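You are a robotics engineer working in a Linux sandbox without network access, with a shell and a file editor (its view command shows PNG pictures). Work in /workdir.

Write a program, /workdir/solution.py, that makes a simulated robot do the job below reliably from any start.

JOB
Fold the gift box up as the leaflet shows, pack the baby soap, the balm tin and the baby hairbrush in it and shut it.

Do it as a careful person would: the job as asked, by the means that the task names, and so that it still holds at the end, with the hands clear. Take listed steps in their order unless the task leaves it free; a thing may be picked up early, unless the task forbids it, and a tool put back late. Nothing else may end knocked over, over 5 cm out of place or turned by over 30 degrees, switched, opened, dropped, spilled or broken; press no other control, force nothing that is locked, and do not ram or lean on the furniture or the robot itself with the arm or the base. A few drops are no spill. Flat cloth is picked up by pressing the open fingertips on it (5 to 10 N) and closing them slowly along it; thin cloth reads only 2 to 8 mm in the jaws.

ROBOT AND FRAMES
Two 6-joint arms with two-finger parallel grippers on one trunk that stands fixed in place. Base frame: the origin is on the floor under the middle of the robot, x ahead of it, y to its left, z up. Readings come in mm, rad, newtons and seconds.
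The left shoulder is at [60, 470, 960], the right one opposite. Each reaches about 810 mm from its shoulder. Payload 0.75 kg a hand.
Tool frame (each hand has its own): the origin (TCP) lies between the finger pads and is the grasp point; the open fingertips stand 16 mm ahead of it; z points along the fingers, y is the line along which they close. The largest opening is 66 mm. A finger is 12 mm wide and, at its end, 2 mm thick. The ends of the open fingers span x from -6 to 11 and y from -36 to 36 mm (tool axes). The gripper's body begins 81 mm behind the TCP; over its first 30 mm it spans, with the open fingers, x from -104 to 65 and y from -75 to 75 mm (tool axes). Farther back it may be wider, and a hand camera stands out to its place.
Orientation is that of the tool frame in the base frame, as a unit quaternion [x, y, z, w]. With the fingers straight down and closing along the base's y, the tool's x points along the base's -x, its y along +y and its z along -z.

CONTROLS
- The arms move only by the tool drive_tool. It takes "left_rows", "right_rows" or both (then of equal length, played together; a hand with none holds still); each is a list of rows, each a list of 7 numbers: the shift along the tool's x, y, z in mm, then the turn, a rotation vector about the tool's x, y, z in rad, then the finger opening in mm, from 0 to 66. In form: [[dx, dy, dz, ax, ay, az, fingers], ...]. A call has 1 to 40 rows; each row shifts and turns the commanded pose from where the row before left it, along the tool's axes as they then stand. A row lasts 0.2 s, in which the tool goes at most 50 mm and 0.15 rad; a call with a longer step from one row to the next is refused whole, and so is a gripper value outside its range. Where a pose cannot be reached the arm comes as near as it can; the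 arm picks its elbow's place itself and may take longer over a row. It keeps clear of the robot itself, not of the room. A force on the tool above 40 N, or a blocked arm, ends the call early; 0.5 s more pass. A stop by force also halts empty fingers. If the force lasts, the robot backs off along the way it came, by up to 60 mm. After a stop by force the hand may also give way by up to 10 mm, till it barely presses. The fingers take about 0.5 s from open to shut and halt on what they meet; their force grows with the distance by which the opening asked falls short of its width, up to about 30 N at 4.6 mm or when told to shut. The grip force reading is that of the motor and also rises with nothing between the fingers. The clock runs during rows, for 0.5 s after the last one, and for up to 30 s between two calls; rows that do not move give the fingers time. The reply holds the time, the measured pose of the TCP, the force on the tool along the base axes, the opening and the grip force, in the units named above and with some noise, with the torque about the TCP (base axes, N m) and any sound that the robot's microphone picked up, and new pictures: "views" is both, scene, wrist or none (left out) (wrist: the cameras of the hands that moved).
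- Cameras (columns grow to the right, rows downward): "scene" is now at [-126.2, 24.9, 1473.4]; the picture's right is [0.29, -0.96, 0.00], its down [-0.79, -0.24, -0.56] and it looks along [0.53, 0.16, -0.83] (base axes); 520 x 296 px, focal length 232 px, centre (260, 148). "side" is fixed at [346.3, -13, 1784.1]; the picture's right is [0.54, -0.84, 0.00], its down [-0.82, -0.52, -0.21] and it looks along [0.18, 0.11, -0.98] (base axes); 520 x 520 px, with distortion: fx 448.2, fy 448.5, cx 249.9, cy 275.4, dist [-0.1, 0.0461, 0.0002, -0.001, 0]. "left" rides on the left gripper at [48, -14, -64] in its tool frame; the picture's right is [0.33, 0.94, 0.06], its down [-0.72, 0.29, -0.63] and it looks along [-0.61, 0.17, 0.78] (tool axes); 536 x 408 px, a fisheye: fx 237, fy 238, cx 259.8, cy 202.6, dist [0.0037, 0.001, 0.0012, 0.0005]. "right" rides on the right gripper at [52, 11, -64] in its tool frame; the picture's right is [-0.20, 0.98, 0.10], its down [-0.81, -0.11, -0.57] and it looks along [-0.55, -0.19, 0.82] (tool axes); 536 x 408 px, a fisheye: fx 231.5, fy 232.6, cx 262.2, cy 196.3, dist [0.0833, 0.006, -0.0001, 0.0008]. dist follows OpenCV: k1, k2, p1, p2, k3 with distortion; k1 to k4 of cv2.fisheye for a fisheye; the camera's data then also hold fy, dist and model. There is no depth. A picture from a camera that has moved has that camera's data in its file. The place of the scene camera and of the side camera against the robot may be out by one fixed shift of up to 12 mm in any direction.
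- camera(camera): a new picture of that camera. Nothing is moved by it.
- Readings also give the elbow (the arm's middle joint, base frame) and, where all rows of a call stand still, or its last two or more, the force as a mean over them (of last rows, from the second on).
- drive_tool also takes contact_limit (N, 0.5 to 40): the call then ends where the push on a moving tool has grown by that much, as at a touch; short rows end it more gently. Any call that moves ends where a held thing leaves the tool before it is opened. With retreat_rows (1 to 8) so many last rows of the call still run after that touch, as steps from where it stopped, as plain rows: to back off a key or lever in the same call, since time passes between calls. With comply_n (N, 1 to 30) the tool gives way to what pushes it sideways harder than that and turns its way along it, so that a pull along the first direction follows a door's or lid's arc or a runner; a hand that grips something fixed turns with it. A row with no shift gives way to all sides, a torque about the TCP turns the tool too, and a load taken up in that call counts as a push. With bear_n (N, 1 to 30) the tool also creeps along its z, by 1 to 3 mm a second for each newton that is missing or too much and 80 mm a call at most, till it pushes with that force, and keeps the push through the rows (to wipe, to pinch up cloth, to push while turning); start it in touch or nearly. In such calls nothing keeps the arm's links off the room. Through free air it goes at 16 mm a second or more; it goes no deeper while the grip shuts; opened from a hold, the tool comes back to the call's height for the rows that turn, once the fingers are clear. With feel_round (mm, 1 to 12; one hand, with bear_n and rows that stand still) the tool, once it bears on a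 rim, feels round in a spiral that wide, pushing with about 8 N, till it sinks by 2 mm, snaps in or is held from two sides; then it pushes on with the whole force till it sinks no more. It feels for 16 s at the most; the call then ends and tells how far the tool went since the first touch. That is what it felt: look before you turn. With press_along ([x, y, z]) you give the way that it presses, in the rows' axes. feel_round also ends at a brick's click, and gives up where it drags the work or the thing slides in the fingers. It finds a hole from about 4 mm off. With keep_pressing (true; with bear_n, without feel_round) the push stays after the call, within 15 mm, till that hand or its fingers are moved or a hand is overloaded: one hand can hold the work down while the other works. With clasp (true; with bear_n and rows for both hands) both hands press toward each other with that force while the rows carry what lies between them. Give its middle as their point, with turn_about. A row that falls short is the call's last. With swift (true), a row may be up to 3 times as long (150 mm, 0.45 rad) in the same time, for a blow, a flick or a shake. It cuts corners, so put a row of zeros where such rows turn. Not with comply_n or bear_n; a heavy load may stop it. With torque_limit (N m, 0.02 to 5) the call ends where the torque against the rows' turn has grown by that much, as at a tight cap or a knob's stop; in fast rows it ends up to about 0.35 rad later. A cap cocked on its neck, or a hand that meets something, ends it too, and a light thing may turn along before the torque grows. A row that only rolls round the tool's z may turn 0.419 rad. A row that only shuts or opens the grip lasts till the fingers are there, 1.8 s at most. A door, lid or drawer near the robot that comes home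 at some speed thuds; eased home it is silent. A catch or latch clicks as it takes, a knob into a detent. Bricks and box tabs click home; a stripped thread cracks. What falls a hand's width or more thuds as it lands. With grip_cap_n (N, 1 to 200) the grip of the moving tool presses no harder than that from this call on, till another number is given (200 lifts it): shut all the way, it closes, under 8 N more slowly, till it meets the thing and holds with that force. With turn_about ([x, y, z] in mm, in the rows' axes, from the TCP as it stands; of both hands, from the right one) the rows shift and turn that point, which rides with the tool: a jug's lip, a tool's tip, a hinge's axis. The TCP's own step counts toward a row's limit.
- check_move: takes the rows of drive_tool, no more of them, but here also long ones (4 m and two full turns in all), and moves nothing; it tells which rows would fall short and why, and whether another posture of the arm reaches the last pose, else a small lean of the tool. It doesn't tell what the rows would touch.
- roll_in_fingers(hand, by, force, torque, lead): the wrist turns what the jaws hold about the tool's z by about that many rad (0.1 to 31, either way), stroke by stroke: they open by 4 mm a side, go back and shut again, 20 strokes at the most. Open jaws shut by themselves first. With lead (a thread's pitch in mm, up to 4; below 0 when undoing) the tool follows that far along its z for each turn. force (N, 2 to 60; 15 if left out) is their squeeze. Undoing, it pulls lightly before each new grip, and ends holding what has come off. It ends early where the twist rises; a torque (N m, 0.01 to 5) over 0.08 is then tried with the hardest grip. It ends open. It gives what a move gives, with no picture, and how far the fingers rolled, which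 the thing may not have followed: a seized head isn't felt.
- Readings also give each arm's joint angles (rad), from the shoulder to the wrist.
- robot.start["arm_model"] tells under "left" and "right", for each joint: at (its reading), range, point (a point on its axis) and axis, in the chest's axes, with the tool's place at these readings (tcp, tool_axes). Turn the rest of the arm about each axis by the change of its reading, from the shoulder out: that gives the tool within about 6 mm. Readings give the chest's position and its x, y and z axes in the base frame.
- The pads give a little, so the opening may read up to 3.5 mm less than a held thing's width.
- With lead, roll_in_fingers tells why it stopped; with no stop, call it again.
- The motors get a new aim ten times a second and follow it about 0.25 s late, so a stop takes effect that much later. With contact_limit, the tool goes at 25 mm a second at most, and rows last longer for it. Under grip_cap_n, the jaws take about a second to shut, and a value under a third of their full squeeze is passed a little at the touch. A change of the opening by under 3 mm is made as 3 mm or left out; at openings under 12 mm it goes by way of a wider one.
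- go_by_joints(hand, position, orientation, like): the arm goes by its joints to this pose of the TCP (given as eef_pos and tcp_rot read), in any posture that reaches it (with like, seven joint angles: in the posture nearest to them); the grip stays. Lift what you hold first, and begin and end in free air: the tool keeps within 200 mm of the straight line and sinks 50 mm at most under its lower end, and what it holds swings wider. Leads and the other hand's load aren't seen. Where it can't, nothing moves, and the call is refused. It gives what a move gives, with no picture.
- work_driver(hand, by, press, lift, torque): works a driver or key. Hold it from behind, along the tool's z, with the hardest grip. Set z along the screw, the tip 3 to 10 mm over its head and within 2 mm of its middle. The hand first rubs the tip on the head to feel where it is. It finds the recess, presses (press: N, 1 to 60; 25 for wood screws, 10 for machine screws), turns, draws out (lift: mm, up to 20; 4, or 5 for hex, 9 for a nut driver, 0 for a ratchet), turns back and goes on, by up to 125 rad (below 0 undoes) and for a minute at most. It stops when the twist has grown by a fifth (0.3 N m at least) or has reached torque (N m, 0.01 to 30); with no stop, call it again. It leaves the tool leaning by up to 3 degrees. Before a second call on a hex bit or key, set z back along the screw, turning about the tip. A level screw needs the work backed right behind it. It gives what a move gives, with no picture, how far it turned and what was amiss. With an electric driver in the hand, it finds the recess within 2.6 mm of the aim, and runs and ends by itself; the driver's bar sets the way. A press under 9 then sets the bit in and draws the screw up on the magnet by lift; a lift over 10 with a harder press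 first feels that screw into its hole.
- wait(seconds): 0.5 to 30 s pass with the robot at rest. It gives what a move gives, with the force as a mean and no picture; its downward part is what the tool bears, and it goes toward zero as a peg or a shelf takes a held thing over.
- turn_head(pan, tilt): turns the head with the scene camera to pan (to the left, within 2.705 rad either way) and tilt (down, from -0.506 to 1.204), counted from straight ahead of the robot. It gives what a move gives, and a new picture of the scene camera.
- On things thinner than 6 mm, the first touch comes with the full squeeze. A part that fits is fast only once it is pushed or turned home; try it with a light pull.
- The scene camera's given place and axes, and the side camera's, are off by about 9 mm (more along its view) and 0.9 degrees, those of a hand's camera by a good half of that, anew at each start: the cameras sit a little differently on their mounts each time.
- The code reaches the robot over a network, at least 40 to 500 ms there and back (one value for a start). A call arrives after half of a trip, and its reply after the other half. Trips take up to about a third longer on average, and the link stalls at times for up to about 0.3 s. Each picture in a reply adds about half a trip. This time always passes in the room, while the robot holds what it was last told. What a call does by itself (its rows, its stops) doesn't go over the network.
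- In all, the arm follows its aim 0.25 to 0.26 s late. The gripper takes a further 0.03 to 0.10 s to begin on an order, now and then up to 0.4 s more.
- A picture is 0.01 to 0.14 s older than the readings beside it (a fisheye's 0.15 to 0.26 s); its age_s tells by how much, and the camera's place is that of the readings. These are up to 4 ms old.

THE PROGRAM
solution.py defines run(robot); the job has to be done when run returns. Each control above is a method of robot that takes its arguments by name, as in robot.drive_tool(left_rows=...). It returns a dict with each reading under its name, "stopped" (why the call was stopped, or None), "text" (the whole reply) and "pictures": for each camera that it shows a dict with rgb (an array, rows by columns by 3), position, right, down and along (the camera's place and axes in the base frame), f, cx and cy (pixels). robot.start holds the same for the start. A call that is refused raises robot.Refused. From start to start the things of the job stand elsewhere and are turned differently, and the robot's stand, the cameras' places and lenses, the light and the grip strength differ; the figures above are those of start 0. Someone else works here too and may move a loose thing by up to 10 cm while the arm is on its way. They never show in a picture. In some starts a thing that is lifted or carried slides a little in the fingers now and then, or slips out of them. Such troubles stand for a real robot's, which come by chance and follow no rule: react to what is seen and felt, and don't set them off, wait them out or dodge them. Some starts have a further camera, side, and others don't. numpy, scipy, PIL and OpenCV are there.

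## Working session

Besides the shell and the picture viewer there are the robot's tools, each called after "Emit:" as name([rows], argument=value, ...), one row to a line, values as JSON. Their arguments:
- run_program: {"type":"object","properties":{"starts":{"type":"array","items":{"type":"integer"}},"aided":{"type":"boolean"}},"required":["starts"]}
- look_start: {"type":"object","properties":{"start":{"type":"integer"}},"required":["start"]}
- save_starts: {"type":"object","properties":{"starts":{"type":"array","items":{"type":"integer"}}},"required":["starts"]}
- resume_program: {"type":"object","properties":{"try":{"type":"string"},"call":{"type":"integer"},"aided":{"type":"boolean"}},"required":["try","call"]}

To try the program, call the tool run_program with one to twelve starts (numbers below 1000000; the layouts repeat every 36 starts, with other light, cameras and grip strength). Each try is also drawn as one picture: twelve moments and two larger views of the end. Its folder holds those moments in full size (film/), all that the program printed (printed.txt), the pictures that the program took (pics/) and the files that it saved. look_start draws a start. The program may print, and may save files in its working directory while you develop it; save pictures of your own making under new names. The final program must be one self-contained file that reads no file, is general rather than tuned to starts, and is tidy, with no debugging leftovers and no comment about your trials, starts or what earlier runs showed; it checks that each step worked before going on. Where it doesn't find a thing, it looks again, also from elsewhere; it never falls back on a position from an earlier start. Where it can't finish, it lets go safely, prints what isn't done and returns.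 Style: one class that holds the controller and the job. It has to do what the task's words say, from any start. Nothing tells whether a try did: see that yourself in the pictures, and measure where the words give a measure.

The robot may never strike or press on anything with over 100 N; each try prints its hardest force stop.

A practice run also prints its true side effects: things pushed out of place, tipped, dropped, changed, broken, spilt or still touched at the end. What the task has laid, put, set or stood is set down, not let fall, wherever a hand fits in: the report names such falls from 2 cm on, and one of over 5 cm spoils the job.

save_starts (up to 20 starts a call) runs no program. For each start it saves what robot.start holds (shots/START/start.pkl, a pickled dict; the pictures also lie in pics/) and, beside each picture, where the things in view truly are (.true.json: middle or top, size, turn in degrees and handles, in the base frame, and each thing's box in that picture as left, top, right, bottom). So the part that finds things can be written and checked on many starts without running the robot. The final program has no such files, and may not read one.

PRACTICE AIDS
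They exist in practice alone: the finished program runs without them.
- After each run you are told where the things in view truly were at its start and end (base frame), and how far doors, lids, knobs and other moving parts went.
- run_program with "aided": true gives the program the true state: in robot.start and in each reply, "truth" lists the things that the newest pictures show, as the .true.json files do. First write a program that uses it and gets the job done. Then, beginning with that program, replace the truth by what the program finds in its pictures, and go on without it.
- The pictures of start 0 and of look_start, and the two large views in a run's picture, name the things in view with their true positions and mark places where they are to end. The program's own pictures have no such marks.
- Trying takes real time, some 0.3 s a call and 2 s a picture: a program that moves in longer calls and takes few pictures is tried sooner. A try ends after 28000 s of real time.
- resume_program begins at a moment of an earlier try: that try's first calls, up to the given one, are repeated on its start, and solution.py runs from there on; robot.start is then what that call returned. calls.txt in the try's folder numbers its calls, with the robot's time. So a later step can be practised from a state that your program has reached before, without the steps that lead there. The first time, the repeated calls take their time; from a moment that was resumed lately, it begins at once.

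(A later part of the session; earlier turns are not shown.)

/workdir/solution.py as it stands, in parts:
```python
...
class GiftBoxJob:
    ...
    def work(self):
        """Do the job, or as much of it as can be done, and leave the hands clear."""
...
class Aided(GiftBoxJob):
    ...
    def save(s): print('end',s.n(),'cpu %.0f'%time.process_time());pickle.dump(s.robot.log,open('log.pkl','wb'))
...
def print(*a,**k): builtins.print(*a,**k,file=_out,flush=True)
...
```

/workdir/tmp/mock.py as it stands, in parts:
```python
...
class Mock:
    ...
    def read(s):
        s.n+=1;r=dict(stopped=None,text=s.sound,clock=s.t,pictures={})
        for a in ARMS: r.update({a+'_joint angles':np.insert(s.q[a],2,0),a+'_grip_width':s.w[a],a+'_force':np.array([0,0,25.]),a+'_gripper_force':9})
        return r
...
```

```bash
cd /workdir && cat src/h_job.py && cat src/c_ctrl.py
```

```text
    # ---- The job

    def survey(self):
        """Find the box, the table and the leaflet, and calibrate from a safe height."""
        for arm in ARMS:
            self.view_of(arm, self.robot.start["pictures"][arm])
        self.drive({arm: [(q, 66.0, ZERO, np.zeros(6)) for q in self.route(arm, [PARKED])] for arm in ARMS})
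        for pan in (0.12, 0.45, -0.25):
            self.robot.turn_head(pan=pan, tilt=0.88)
            self.bracket.pop("scene", None)
            if self.find_box(view := self.snap("scene")) > 0.25:
                break
        else:
            raise Setback("the box is not to be seen")
        self.find_leaflet(view)
        self.calibrate(4, [280])
        self.find_leaflet(view)
        self.find_table(view)
        self.margin = 0.0

    def arrange(self):
        """Bring the box to where both hands reach it, with room round it."""
        self.find_things(self.head_view())
        poses, costs = self.berths()
        goal = poses[costs.argmin()]
        around = [goal + [x, y, 0, 0] for x, y in product((-25, 25), (-20, 20))]
        poses = [*np.linspace(self.pose, goal, 6), *around]
        self.clear_way(poses)
        for name in SIZES:                                    # later the box would bar the way from one hand to the other
            if np.linalg.norm(self.things[name].centre - SHOULDER["right"]) > FARTHEST:
                self.put_aside(name, poses)
                self.clear_way(poses)
        self.slide_box(goal)

    def let_go(self):
        """Free the hands from whatever they touch, and lift them."""
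        for arm in ARMS:
            here = self.here(arm)
            self.move({arm: [here._replace(grip=min(66.0, self.opening(arm) + 16))] * 3}, grip_cap_n=FIRM)
        for arm in sorted(ARMS, key=lambda arm: -self.tip_in_box(arm)[2]):
            if self.tip_in_box(arm)[2] < 130:
                self.withdraw(arm)

    def goes_through(self, action, *details):
        try:
            action(*details)
        except (Setback, ValueError, self.robot.Refused) as setback:
            print("Setback:", str(setback).split("(the")[0])
            return False
        return True

    def attempt(self, action, *details):
        """Whether an action goes through; after a setback the hands are freed."""
        if self.goes_through(action, *details):
            return True
        for _ in range(3):
            if self.goes_through(self.let_go):
                break
        return False

    def bite_step(self, name, *moved):
        return Step(title := f"fold the {name}", self.plan_bite, self.bite, (name, self.tries[title]), (name, *moved))

    def rolled(self):
        return self.angles["front wall"] > 82

    def tipped(self):
        return self.angles["floor"] > 10

    def lid_slope(self):
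        return self.angles["back wall"] + self.angles["lid"]

    def ear_step(self, ears, enough):
        """The step for the first of these ears that is not folded far enough, if any."""
        for ear in ears:
            tries, side = self.tries[title := f"fold the {ear}"], PANELS[ear].parent
            if self.angles[ear] < (enough if tries < 4 else 72):
                return Step(title, self.plan_ear, self.fold_ear, (ear, 169 + 2 * min(tries, 2)), (side, *EARS[side]))
        return None

    def lowering_step(self, title):
        return Step(title, self.plan_tow, self.tow, (np.zeros(4), self.angles["floor"]), ("floor", "wall top"))

    def wall_step(self):
        """The next step for the side walls, their ears and the front wall."""
        angle, chain, back_ears = self.angles, ("front wall", *EARS), [back for _, back in EARS.values()]
        presses = self.tries[title := "press the tabs home"]
        if self.rolled():
            if presses < (1 if self.clicks >= 2 else 3):
                return Step(title, self.plan_home, self.press_home, ((0, 47, -47)[presses], -86, 31), chain)
            return None if self.tries["fold the back wall"] else self.ear_step(back_ears, 83)
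        self.clicks = self.tries[title] = 0
        if self.tipped():
            return self.lowering_step("lower the tray")
        for side, ears in EARS.items():
            if angle[side] < 50:
                return self.bite_step(side)
            tries = self.tries[title := f"set the {side} upright"]
            if angle[side] < (95, 88, 86, 82, 80, 0)[tries] and max(angle[ear] for ear in ears) < 25:
                return Step(title, self.plan_side, self.fold_side, (side, 157 + 2 * min(tries, 2)), (side, *ears))
        if step := self.ear_step(sum(EARS.values(), ()), 86 if angle["front wall"] < 30 else 72):
            return step
        if self.front_edge()[1] < 8:
            return self.bite_step("inner wall")
        if angle["front wall"] < 30:
            return Step("raise the front wall", self.plan_rise, self.raise_front, (), chain)
        for side in EARS:
            if angle[side] < 87 and self.tries[f"true the {side}"] < 3:
                return Step(f"true the {side}", self.plan_true, self.true_side, (side,), (side,))
        return Step(title := "roll the inner wall in", self.plan_roll, self.roll_front, (self.tries[title],), chain)

    def lid_step(self):
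        """The next step for the lid and what goes under it."""
        angle = self.angles
        if self.lid_slope() > 150:
            shut = self.lid_slope() > (170 if self.tries[title := "press the lid down"] else 175)
            return None if shut else Step(title, self.plan_home, self.press_home, (0, -72, 12), ("back wall",))
        for name, enough in (("right wing", 92), ("left wing", 92), ("flap", 42)):
            set_well = angle[name] >= enough and self.bent[name] >= 120 - 4 * self.tries[f"fold the {name}"]
            if not set_well and not self.tries["set the tray down"]:
                if self.tipped():
                    return self.bite_step(name, "floor")
                if self.lid_slope() > 28 and self.tries["tip the tray up"] < 2 * self.tries["fold the back wall"]:
                    return Step("tip the tray up", self.plan_tow, self.tow, (np.zeros(4), -42), ("floor",))
                return Step("fold the back wall", self.plan_tip, self.tip_tray, (), ("floor", "wall top"))
        if self.tipped():
            return self.lowering_step("set the tray down")
        for name in PACKING_ORDER:
            if name not in self.packed:
                return Step(f"pack the {name}", self.plan_pack, self.pack, (name,), ("floor",))
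        for name in ("left wing", "right wing"):
            if angle[name] < 91 and self.tries[title := f"bend the {name} in"] <= self.tries["shut the lid"]:
                return Step(title, self.plan_wing, self.bend_wing, (name,), (name,))
        return Step("shut the lid", self.plan_shut, self.shut_lid, (), ("back wall", "flap"))

    def do(self, step):
        self.bring_within_reach(step)
        self.clear_way([self.pose], 20)
        step.act(step.plan(*step.details), *step.details)

    def fold_and_pack(self):
        """Do what the box still needs, measuring it after every step."""
        while step := self.wall_step() or self.lid_step():
            if self.tries[step.title] >= {self.bite: 14, self.pack: 9}.get(step.act, 6):
                raise Setback(f"could not {step.title}")
            self.tries[step.title] += 1
            if self.attempt(self.do, step):
                self.snags = {arm: [] for arm in ARMS}
            self.insist(self.look, *step.moved)

    def insist(self, action, *details):
        if not any(self.attempt(action, *details) for _ in range(3)):
            raise Setback(f"could not {action.__name__}")

    def not_done(self):
        parts = {"folding the walls": self.rolled(), "folding the wings and the flap": self.tries["set the tray down"]}
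        parts |= {f"packing the {name}": name in self.packed for name in PACKING_ORDER}
        return [part for part, done in parts.items() if not done] + ["shutting the lid"]

    def work(self):
        """Do the job, or as much of it as can be done, and leave the hands clear."""
        try:
            self.insist(self.survey)
            self.insist(self.arrange)
            self.insist(self.calibrate, 8, [150, 220])
            self.fold_and_pack()
            print("The box is folded, packed and shut.")
        except Exception as trouble:
            print(f"Giving up: {trouble}. Not done: {', '.join(self.not_done())}.")
            self.attempt(self.let_go)
        for arm in ARMS:
            self.attempt(self.park, arm)

class GiftBoxJob:
    """The controller of the two arms, and the job."""

    def __init__(self, robot):
        self.robot, self.reading = robot, robot.start
        self.offsets = {arm: np.zeros(6) for arm in ARMS}     # true joint angles less the read ones
        self.shift = {arm: np.zeros(3) for arm in ARMS}       # true place of the arm less the stated one
        self.lag = {arm: LAG.copy() for arm in ARMS}
        self.lag_doubt = {arm: np.diag(LAG_SPREAD ** 2) for arm in ARMS}
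        self.grip = {arm: float(np.clip(self.reading[arm + "_grip_width"], 0, 66)) for arm in ARMS}
        self.aim, self.push, self.trim, self.sense, self.command = {}, {}, {}, {}, {}
        for arm in ARMS:
            self.take_over(arm)
        self.lens, self.bracket, self.blind = {}, {}, {}
        self.mount = {name: np.zeros(6) for name in (*ARMS, "scene")}     # how each camera is off its stated pose
        self.pose = np.array([0, 0, PLATE_TOP - 95, 0])       # the box: x, y, z and yaw in rad, until it is seen
        self.margin = 50.0                                    # kept from everything until the arms are calibrated
        self.shyness = 0.0                                    # kept from the robot itself, more after it has balked
        self.snags = {arm: [] for arm in ARMS}                # postures in which the present step was stopped
        self.angles = {name: 0.0 for name in PANELS}
        self.tries = Counter()
        self.bent = Counter()                                 # the farthest that the jaws have felt each hinge go
        self.clicks = 0                                       # of tabs, since the front wall was last seen open
        self.things, self.packed = {}, set()
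        self.carrying, self.load = None, None                 # the hand that holds a thing, and its outline in that hand
        self.leaflet, self.table = np.zeros((0, 3)), None

    # ---- Where the arms are

    def joints(self, arm):
        return np.delete(np.array(self.reading[arm + "_joint angles"], float), 2)

    def take_over(self, arm):
        """Go on from where the arm is measured to be."""
        self.aim[arm], self.push[arm] = self.joints(arm), ZERO
        self.trim[arm], self.sense[arm] = np.zeros(6), np.zeros(6)
        self.forget_lag(arm, np.r_[:6, 18:24])
        self.command[arm] = forward(arm, self.aim[arm] + self.lead(arm))[:2]

    def forget_lag(self, arm, terms):
        doubt = self.lag_doubt[arm]
        self.lag[arm][terms] = doubt[terms] = doubt[:, terms] = 0
        doubt[terms, terms] = LAG_SPREAD[terms] ** 2

    def lead(self, arm):
        return lag_terms(arm, self.aim[arm], self.sense[arm]) @ self.lag[arm]

    def learn_lag(self, arm):
        """A Kalman step on how far the joints, at rest in free air, are from their aim."""
        terms, doubt = lag_terms(arm, self.aim[arm], self.sense[arm]), self.lag_doubt[arm]
        noise = 0.001 + LAG[12:18] * (1 - abs(self.sense[arm]))
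        gain = doubt @ terms.T @ np.linalg.inv(terms @ doubt @ terms.T + np.diag(noise ** 2))
        self.lag[arm] += gain @ (self.aim[arm] + self.trim[arm] - self.joints(arm))
        self.lag_doubt[arm] = doubt - gain @ terms @ doubt

    def fingertips(self, arm, q=None):
        """The true place of the fingertips and the true tool axes, now or at read joint angles q."""
        tcp, rot, _, _ = forward(arm, (self.joints(arm) if q is None else q) + self.offsets[arm])
        return tcp + rot @ TIP + self.shift[arm], rot

    def solve(self, arm, tip, rot):
        return inverse(arm, tip - rot @ TIP - self.shift[arm], rot) - self.offsets[arm]

    def in_room(self, way):
        rot = spin(Z, self.pose[3])
        return Way(self.pose[:3] + rot @ way.tip, rot @ way.rot, way.grip, rot @ way.push)

    def in_box(self, point):
        return (point - self.pose[:3]) @ spin(Z, self.pose[3])

    def tip_in_box(self, arm):
        return self.in_box(self.fingertips(arm)[0])

    # ---- Driving the soft joints

    def drive(self, steps, **options):
        """Play steps (joint angles, opening, push, trim), leading each joint by its load and its friction."""
        first, count = 0, max(len(s) for s in steps.values()) + 2     # the last rows stand still
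        while first < count:
            rows = {arm + "_rows": [self.row(arm, *s[min(i, len(s) - 1)]) for i in range(first, min(count, first + 40))]
                    for arm, s in steps.items()}
            self.reading = self.robot.drive_tool(**rows, **options)
            stop, short = self.reading["stopped"] or "", "out of reach" in self.reading["text"]
            self.clicks += sum(heard.count("click") for heard in re.findall(r"heard:.*", self.reading["text"]))
            self.shyness = min(self.shyness + 6 * short, 18)
            for arm in steps if short or stop and "left the tool" not in stop else ():
                self.snags[arm].append(self.joints(arm))
            if stop:                                          # a stop relaxes both arms
                steps = {arm: steps.get(arm, [self.step(arm)]) for arm in ARMS}
            for arm in steps if stop or short else ():
                self.take_over(arm)
            if short or stop and (self.carrying or "left the tool" not in stop):
                raise Setback(stop or "a pose was out of reach")
            first = min(first + int(row[1]), count - 2) if (row := re.search(r"row (\d+)", stop)) else first + 40

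    def step(self, arm):
        return self.aim[arm], self.grip[arm], self.push[arm], self.trim[arm]

    def row(self, arm, q, grip, push, trim):
        tcp, rot, places, axes = forward(arm, q)
        load = np.cross(axes, tcp + rot @ TIP - places) @ push / STIFFNESS
        stuck = self.sense[arm] * (push[2] > -8)              # under a firm press, friction lasts only as long as motion
        self.sense[arm] = np.clip(stuck + (q - self.aim[arm]) / 0.0015, -1, 1)
        if push[2] < -8:
            self.sense[arm][1:3] = np.maximum(self.sense[arm][1:3], 0)
        self.aim[arm], self.grip[arm], self.push[arm], self.trim[arm] = q, grip, push, trim
        tcp, rot, _, _ = forward(arm, q + load + trim + self.lead(arm))
        place, axes = self.command[arm]
        step, twist = (tcp - place) @ axes, rotvec(axes.T @ rot)
        step, twist = step / max(1, np.linalg.norm(step) / 49.5), twist / max(1, np.linalg.norm(twist) / 0.149)
        self.command[arm] = place + axes @ step, axes @ Rotation.from_rotvec(twist).as_matrix()
        return [*map(float, step), *map(float, twist), float(np.clip(grip, 0, 66))]

    def move(self, ways, pace=25.0, keep_trim=False, **options):
        """Take one hand, or both in step, in straight lines through ways given in the box frame."""
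        last = {arm: Way(*self.fingertips(arm, self.aim[arm]), push=self.push[arm]) for arm in ways}
        steps = {arm: [] for arm in ways}
        for goals in zip(*ways.values()):
            goals = dict(zip(ways, map(self.in_room, goals)))
            twists = {arm: rotvec(last[arm].rot.T @ way.rot) for arm, way in goals.items()}
            count = int(np.ceil(max(max(np.linalg.norm(way.tip - last[arm].tip) / pace, np.linalg.norm(twists[arm]) / 0.08,
                                        np.linalg.norm(way.push - last[arm].push) / 4, 1) for arm, way in goals.items())))
            for (arm, way), t in product(goals.items(), np.arange(1, count + 1) / count):
                tip, rot, _, push = last[arm]
                q = self.solve(arm, tip + t * (way.tip - tip), rot @ Rotation.from_rotvec(t * twists[arm]).as_matrix())
                steps[arm].append((q, way.grip, push + t * (way.push - push)))
            last = goals
        for arm, path in steps.items():
            fade = np.linspace(1, float(keep_trim), len(path) + 1)[1:]
            steps[arm] = [(*step, share * self.trim[arm]) for step, share in zip(path, fade)]
        self.drive(steps, **options)

    def miss(self, arm):
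        """From where the fingertips are meant to be to where they are, along the box's axes."""
        return (self.fingertips(arm)[0] - self.fingertips(arm, self.aim[arm])[0]) @ spin(Z, self.pose[3])

    def settle(self, arm, within=1.2, tries=3):
        """In free air: learn how the joints lag, and make up for it."""
        for left in range(tries, -1, -1):
            self.learn_lag(arm)
            if not left or np.linalg.norm(self.miss(arm)) < within:
                return
            lag = self.aim[arm] - self.joints(arm)
            self.sense[arm] = np.where(abs(lag) > 0.001, np.sign(lag), self.sense[arm])
            self.drive({arm: [self.step(arm)]})

    def track(self, arm, ways, pace=5.0):
        """Follow ways against a load that is not known well, trimming the joints by their lag after each."""
        for way in ways:
            self.move({arm: [way]}, pace, keep_trim=True)
            self.trim[arm] = np.clip(self.trim[arm] + 0.7 * (self.aim[arm] - self.joints(arm)), -0.05, 0.05)

    def check_free(self, arm):
        if np.linalg.norm(self.reading[arm + "_force"]) > 23:
            raise Setback("the card jams")

    # ---- Choosing postures and routes

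    def room_round(self, points, panels):
        """How far points are from the leaflet and the loose things, from the table, and from these panels."""
        loose = self.things.values() if self.packed < set(SIZES) else ()
        clutter, frames = np.vstack([self.leaflet, *map(outline_of, loose)]), panel_frames(self.pose, self.angles)
        return np.array([cKDTree(clutter).query(points, distance_upper_bound=90 + self.margin)[0],
                         points[..., 2] - self.pose[2], card_distance(points, {name: frames[name] for name in panels})])

    def clearance(self, arm, q, grip, panels, touching=True):
        """Room between each ball of an arm and the table, the robot's plate, the leaflet, loose things and these panels."""
        balls = arm_balls(arm, q + self.offsets[arm], grip) + self.shift[arm]
        as_robot_sees = arm_balls(arm, q) - [self.shyness, 0, self.shyness + 12]      # open, and pressing down
        plate = np.minimum(plate_distance(balls), plate_distance(as_robot_sees)) - RADII
        clutter, table, card = self.room_round(balls, panels) - RADII
        if touching:
            table[..., :FINGER_BALLS] += 30
            card[..., :FINGER_BALLS] = 3 * card[..., :FINGER_BALLS] + 6
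        return np.min([plate, clutter, table, card], 0) - self.margin

    def standing(self, but=()):
        """The panels that are off the table, but for these and what hangs on them."""
        frames, names, skipped = panel_frames(self.pose, self.angles), [], set(but)
        for name, panel in PANELS.items():
            if panel.parent in skipped:
                skipped.add(name)
            if name not in skipped and frames[name][0][2, 2] < 0.99:
                names.append(name)
        return names

    def rate(self, arm, options, panels):
        """(cost, option, joint angles) for those options (own cost, ways, details) that an arm can do, best first."""
        if not options:
            return []
        rot = spin(Z, self.pose[3])
        tips = np.array([[way.tip for way in option[1]] for option in options]) @ rot.T + self.pose[:3]
        q = self.solve(arm, tips, rot @ np.array([[way.rot for way in option[1]] for option in options]))
        spare = np.minimum(q - JOINT_LOW, JOINT_HIGH - q).min((1, 2))
        able = np.flatnonzero((spare > 0) & (abs(np.diff(q, axis=1)).max((1, 2), initial=0) < 2))
        if not len(able):
            return []
        room = self.clearance(arm, q[able], [[way.grip for way in options[i][1]] for i in able], panels).min((1, 2))
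        costs = np.array([options[i][0] for i in able]) + crowding(room) + 40 * np.maximum(0.15 - spare[able], 0)
        for count, snag in enumerate(self.snags[arm], 1):
            costs += 3 * count * np.exp(-((q[able] - snag) ** 2).sum(-1).min(1) / 0.25 ** 2)
        return [(costs[i], options[able[i]], q[able[i]]) for i in np.argsort(costs) if np.isfinite(costs[i])]

    def choose(self, options, panels=(), arms=ARMS):
        """The best (cost, arm, option) for a step that one hand does alone."""
        best = [(cost, arm, option) for arm in arms for cost, option, _ in self.rate(arm, options, panels)[:1]]
        if not best:
            raise Setback("out of reach")
        return min(best, key=lambda b: b[0])

    def side_axes(self, side):
        """The way up a side wall that is propped from within, and the way in from its face."""
        rot = turn(PANELS[side].axis, min(self.angles[side], 85))
        return rot @ unit(PANELS[side].hinge), rot @ Z

    def borne(self, spot):
        """Whether the table is under a spot of the box, so that it can be pressed."""
        return self.on_table(self.pose[:3] + spin(Z, self.pose[3]) @ spot) > 8

    def holds(self, arm, spots, propped=None):
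        """Options for pressing shut fingers on one of these spots, moved over to prop a side wall if one is named."""
        options = []
        ends = np.transpose([unit(PANELS[ear].hinge) * (self.angles[ear] > 50) for ear in EARS.get(propped, ())])
        for spot in spots:
            heading = bearing(np.r_[spot, 0] - self.in_box(SHOULDER[arm]))
            rots = turn(Z, heading) @ HOLD_TURNS
            for rot, cost in zip(rots, HOLD_COSTS + digging(rots)):
                tip, inward = np.array([*spot, CARD / 2 + overhang(rot)]), ZERO
                if propped:
                    up, inward = self.side_axes(propped)
                    section = tip + finger_section(rot, up, WALL - tip[2]) - PANELS[propped].hinge
                    corner = section[(section @ inward).argmin()]
                    tip[0] -= (corner @ inward - CARD / 2) / inward[0]
                    if abs(tip[0]) > 78 or abs(corner[1]) > 78 or (section @ ends).max() > 80:
                        continue
                    cost += 1.5 * max(0, 58 - abs(tip[0]))    # a flank that slopes over the wall bears on its edge
                options.append((cost, [Way(tip + 70 * Z + 18 * inward, rot), Way(tip, rot)], None))
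        return [option for option in options if self.borne(option[1][1].tip)]

    def pair(self, options, moving, helps, propped=None):
        """The best (cost, working arm, its option, the other's ways) for a step that needs both hands."""
        best, in_way = (np.inf,), [name for name in self.standing() if name != propped]
        for arm in ARMS:
            works = self.rate(arm, options, self.standing(but=moving))
            holds = works and self.rate(OTHER[arm], helps(OTHER[arm]), in_way)
            if not holds:
                continue
            hold_costs = np.array([hold[0] for hold in holds])
            hold_balls = arm_balls(OTHER[arm], np.array([hold[2][1] for hold in holds])).reshape(-1, 3)
            for cost, option, q in works[:30]:
                if cost + hold_costs[0] >= best[0]:
                    break
                gaps = (cdist(hold_balls, arm_balls(arm, q).reshape(-1, 3)) - np.tile(RADII, len(q))).min(1)
                apart = (gaps.reshape(-1, len(RADII)) - RADII).min(1)
                total = cost + hold_costs + crowding(1.5 * apart - 9 - self.shyness)
                if total.min() < best[0]:
                    best = total.min(), arm, option, holds[total.argmin()][1][1]
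        if np.isinf(best[0]):
            raise Setback("out of reach")
        return best

    def route(self, arm, stops):
        path, last = [], self.aim[arm]
        for q in stops:
            tcp, rot, _, _ = forward(arm, np.linspace(last, q, 11))
            fastest = max(np.linalg.norm(np.diff(tcp, axis=0), axis=1).max() / 40,
                          np.linalg.norm(rotvec(np.swapaxes(rot[:-1], 1, 2) @ rot[1:]), axis=1).max() / 0.135)
            path += list(np.linspace(last, q, int(max(10 * fastest, abs(q - last).max() / 0.2)) + 2)[1:])
            last = q

    def travel(self, arm, goal, grip=None):
        """Go through free air to joint angles, over the top or by the parking place where the direct way is tight."""
        grip = self.grip[arm] if grip is None else grip
        other = arm_balls(OTHER[arm], self.joints(OTHER[arm]))

        def raised(q, by):
            return q - [0, by, 0, 0, 0, 0]

        def room(path):
            grips = np.full(len(path), max(grip, self.grip[arm]))
            apart = (np.linalg.norm(arm_balls(arm, path)[:, :, None] - other, axis=-1) - RADII).min(-1) - RADII
            rooms = [np.minimum(self.clearance(arm, path, grips, self.standing(), touching=False), apart).min()]
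            if self.carrying == arm:
                tips, rots = self.fingertips(arm, path)
                rooms.append(self.room_round(tips[:, None] + self.load @ rots.swapaxes(1, 2), self.standing()).min())
            return np.array(rooms)

        routes = [[goal]] + [[raised(self.aim[arm], by), *via, raised(goal, by), goal]
                             for via in ([], [PARKED]) for by in (0.15, 0.3, 0.5)] + [[PARKED, goal]]
        paths = [self.route(arm, stops) for stops in routes]
        enough = np.minimum(35, room(np.array([self.aim[arm], goal])) - 3)
        path = max(paths, key=lambda p: np.minimum(room(p), enough).sum() - 0.01 * len(p))
        self.drive({arm: [(q, grip, ZERO, np.zeros(6)) for q in path]}, grip_cap_n=GENTLE if self.carrying else FIRM)

    def reach(self, arm, way):
        way = self.in_room(way)
        self.forget_lag(arm, np.r_[18:24])
        self.travel(arm, self.solve(arm, way.tip, way.rot), way.grip)
        self.settle(arm, within=6)

    def parked(self, arm):
        return abs(self.aim[arm] - PARKED).max() < 0.05

    def park(self, arm):
        if not self.parked(arm):
            self.travel(arm, PARKED)

    def park_both(self):
        for arm in sorted(ARMS, key=lambda arm: -self.fingertips(arm)[0][2]):
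            self.park(arm)
```

```bash
cd /workdir; sed -n 1,110p src/a_geom.py
```

```text
"""Folds a roll-end gift box, packs three things in it and shuts it, with two soft arms.

Lengths are in mm, forces in N and hinge angles in degrees. The box frame has its origin in
the middle of the box's floor, y toward the lid and z up.
"""
import re
from collections import Counter, namedtuple
from itertools import product

import cv2
import numpy as np
from scipy.linalg import block_diag
from scipy.ndimage import map_coordinates
from scipy.optimize import least_squares
from scipy.spatial import ConvexHull, cKDTree
from scipy.spatial.distance import cdist
from scipy.spatial.transform import Rotation

X, Y, Z = np.eye(3)
ZERO = np.zeros(3)

# The arms.
ARMS = ("left", "right")
OTHER = {"left": "right", "right": "left"}
MIRROR = {"left": -1.0, "right": 1.0}
SHOULDER = {"left": np.array([60.0, 470, 960]), "right": np.array([60.0, -470, 960])}
UPPER_ARM, FOREARM, HAND, CRANK = np.hypot(300, 59.55), 300.0, 199.74, np.arctan2(59.55, 300)
JOINT_LOW = np.array([-1.6, -1.2, 0.55, -2.3, 0.25, -2.9])    # off the stops and the singular postures
JOINT_HIGH = np.array([1.9, 1.17, 2.9, 2.3, 2.1, 2.9])
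STIFFNESS = np.array([70, 265, 270, 80, 90, 40]) * 1e3        # N mm per rad
LAG = np.r_[np.zeros(6), 0, -21, -14, -45, -94, 0, 0.5, 15, 7, 2.2, 3.8, 1.6, np.zeros(6)] * 1e-3   # see lag_terms
LAG_SPREAD = np.r_[[8e3] * 3, [20] * 3, 0, 5, 5, 40, 30, 0, 1.5, 4, 3, 2, 2, 2, 1.5, [3] * 5] * 1e-3
WORK_PLACE = np.array([400.0, 0, 800])
PARKED = np.array([0.25, -0.55, 2.0, 0.0, 1.6, 0.0])
TIP = np.array([3.5, 0.0, 16.0])                              # between the fingers' ends, tool frame
GENTLE, FIRM = 9, 200                                         # caps on the grip's force
PLATE_EDGE, PLATE_TOP = 195.0, 835.0                          # the plate that carries the arms

# Where the fingertips are to be, how the hand is turned and opened, and how it pushes there.
Way = namedtuple("Way", "tip rot grip push", defaults=(0.0, ZERO))
Panel = namedtuple("Panel", "parent hinge axis outline")
Thing = namedtuple("Thing", "centre heading size")
# A step of the job: its name, its planning and its doing, what both are told, and the hinges that it may move.
Step = namedtuple("Step", "title plan act details moved")


def mirrored(outline):
    return [(-x, y) for x, y in outline[::-1]]


def whole(half):
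    return half + mirrored(half)


# The blank. Floor and back wall both turn about the crease between them, which stays on the table.
CARD, WALL = 3.0, 49.0
SIDE = [(86.5, -88.2), (135.5, -88.2), (135.5, 88.2), (86.5, 88.2)]
FRONT_EAR = [(90.5, -147.3), (123.5, -147.3), (133.6, -127.4), (133.6, -88.2), (90.5, -88.2)]
BACK_EAR = [(90.5, 88.2), (133.6, 88.2), (133.6, 126.1), (123.5, 146.1), (90.5, 146.1)]
WING = [(82, 147.5), (96.6, 153.7), (108.8, 167.3), (122.8, 192.9), (122.8, 292.6), (82, 309)]
PANELS = {
    "floor": Panel(None, 91.5 * Y, -X, whole([(86.5, -91.6), (86.5, 91.5)])),
    "left side": Panel("floor", -86.5 * X, Y, mirrored(SIDE)),
    "right side": Panel("floor", 86.5 * X, -Y, SIDE),
    "left front ear": Panel("left side", -88.2 * Y, -X, mirrored(FRONT_EAR)),
    "right front ear": Panel("right side", -88.2 * Y, -X, FRONT_EAR),
    "left back ear": Panel("left side", 88.2 * Y, X, mirrored(BACK_EAR)),
    "right back ear": Panel("right side", 88.2 * Y, X, BACK_EAR),
    "front wall": Panel("floor", -91.6 * Y, -X, whole([(87.5, -140.7), (87.5, -91.6)])),
    "wall top": Panel("front wall", -140.7 * Y, -X, whole([(84, -147.5), (84, -140.7)])),
    "inner wall": Panel("wall top", -147.5 * Y, -X, whole(
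        [(29.8, -193.6), (31.8, -196.5), (63.3, -196.5), (65.3, -193.6), (80.8, -193.6), (83.6, -147.5)])),
    "back wall": Panel(None, 91.5 * Y, X, whole([(87.5, 91.5), (87.5, 140.5)])),
    "lid": Panel("back wall", 140.5 * Y, X, whole([(82, 140.5), (82, 315.9)])),
    "left wing": Panel("lid", -82 * X, Y, mirrored(WING)),
    "right wing": Panel("lid", 82 * X, -Y, WING),
    "flap": Panel("lid", 313.8 * Y, X, whole([(77.8, 313.8), (65.1, 356)])),
}


def unit(v):
    return v / (np.linalg.norm(v, axis=-1, keepdims=True) + 1e-12)


def spin(axis, angle):
    """Rotation matrices about a unit axis, for one angle in rad or an array of them."""
    k = np.array([[0, -axis[2], axis[1]], [axis[2], 0, -axis[0]], [-axis[1], axis[0], 0]])
    angle = np.asarray(angle)[..., None, None]
    return np.eye(3) + np.sin(angle) * k + (1 - np.cos(angle)) * (k @ k)


def turn(axis, degrees):
    return spin(axis, np.radians(degrees))


def rotvec(matrix):
    return Rotation.from_matrix(matrix).as_rotvec()


def bearing(v):
    return np.degrees(np.arctan2(v[1], v[0]))


def pointing(heading, lean=0.0, sway=0.0, roll=0.0):
    """Fingers down, with their ends leant toward a heading and swayed to its left, rolled about themselves."""
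    return turn(Z, heading) @ turn(Y, -lean) @ turn(X, sway) @ turn(Z, roll) @ np.diag([-1.0, 1, -1])


def forward(arm, q):
    """TCP, tool axes, joint places and joint axes for joint angles q of shape (..., 6)."""
```

```bash
cd /workdir && sed -n 110,290p src/a_geom.py | grep -n "TUCK_PATH" -A6; cat > x.py <<'E'
def run(robot):
    Aided.loud=('roll',)
    j=Aided(robot)
    try:
        j.work()
    except Exception:
        import traceback;print(traceback.format_exc()[-600:])
    j.save()
E
sh mk2.sh x.py; python -c "import ast;ast.parse(open('solution.py').read())"; df -h /workdir | tail -1; du -sh runs
```

```text
166:TUCK_PATH = [(4, 66, 30, 44, 6, -3), (12, 64, 30, 44, 7, -6), (19, 58, 30, 44, 4, -7), (26, 49, 28, 44, 2, -6),
167-             (33, 38, 20, 39, 0, -4), (36, 25, 10, 39, 0, -3), (33, 14, 2, 35, 0, -3), (30, 4, -3, 32, 0, -3),
168-             (29, 3, -3, 30, 0, -1)]
169-# How far from its edge the lid is pushed, by its slope. Once its crease has given, only a low push takes the back
170-# wall along.
171-HIGH_PUSH = (110, 142, 157, 160), (25, 120, 120, 114)
172-LOW_PUSH = (85, 90, 142, 157, 160), (25, 150, 150, 120, 114)
/dev/vda        252G   24G   59G  29% /
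20G	runs
```

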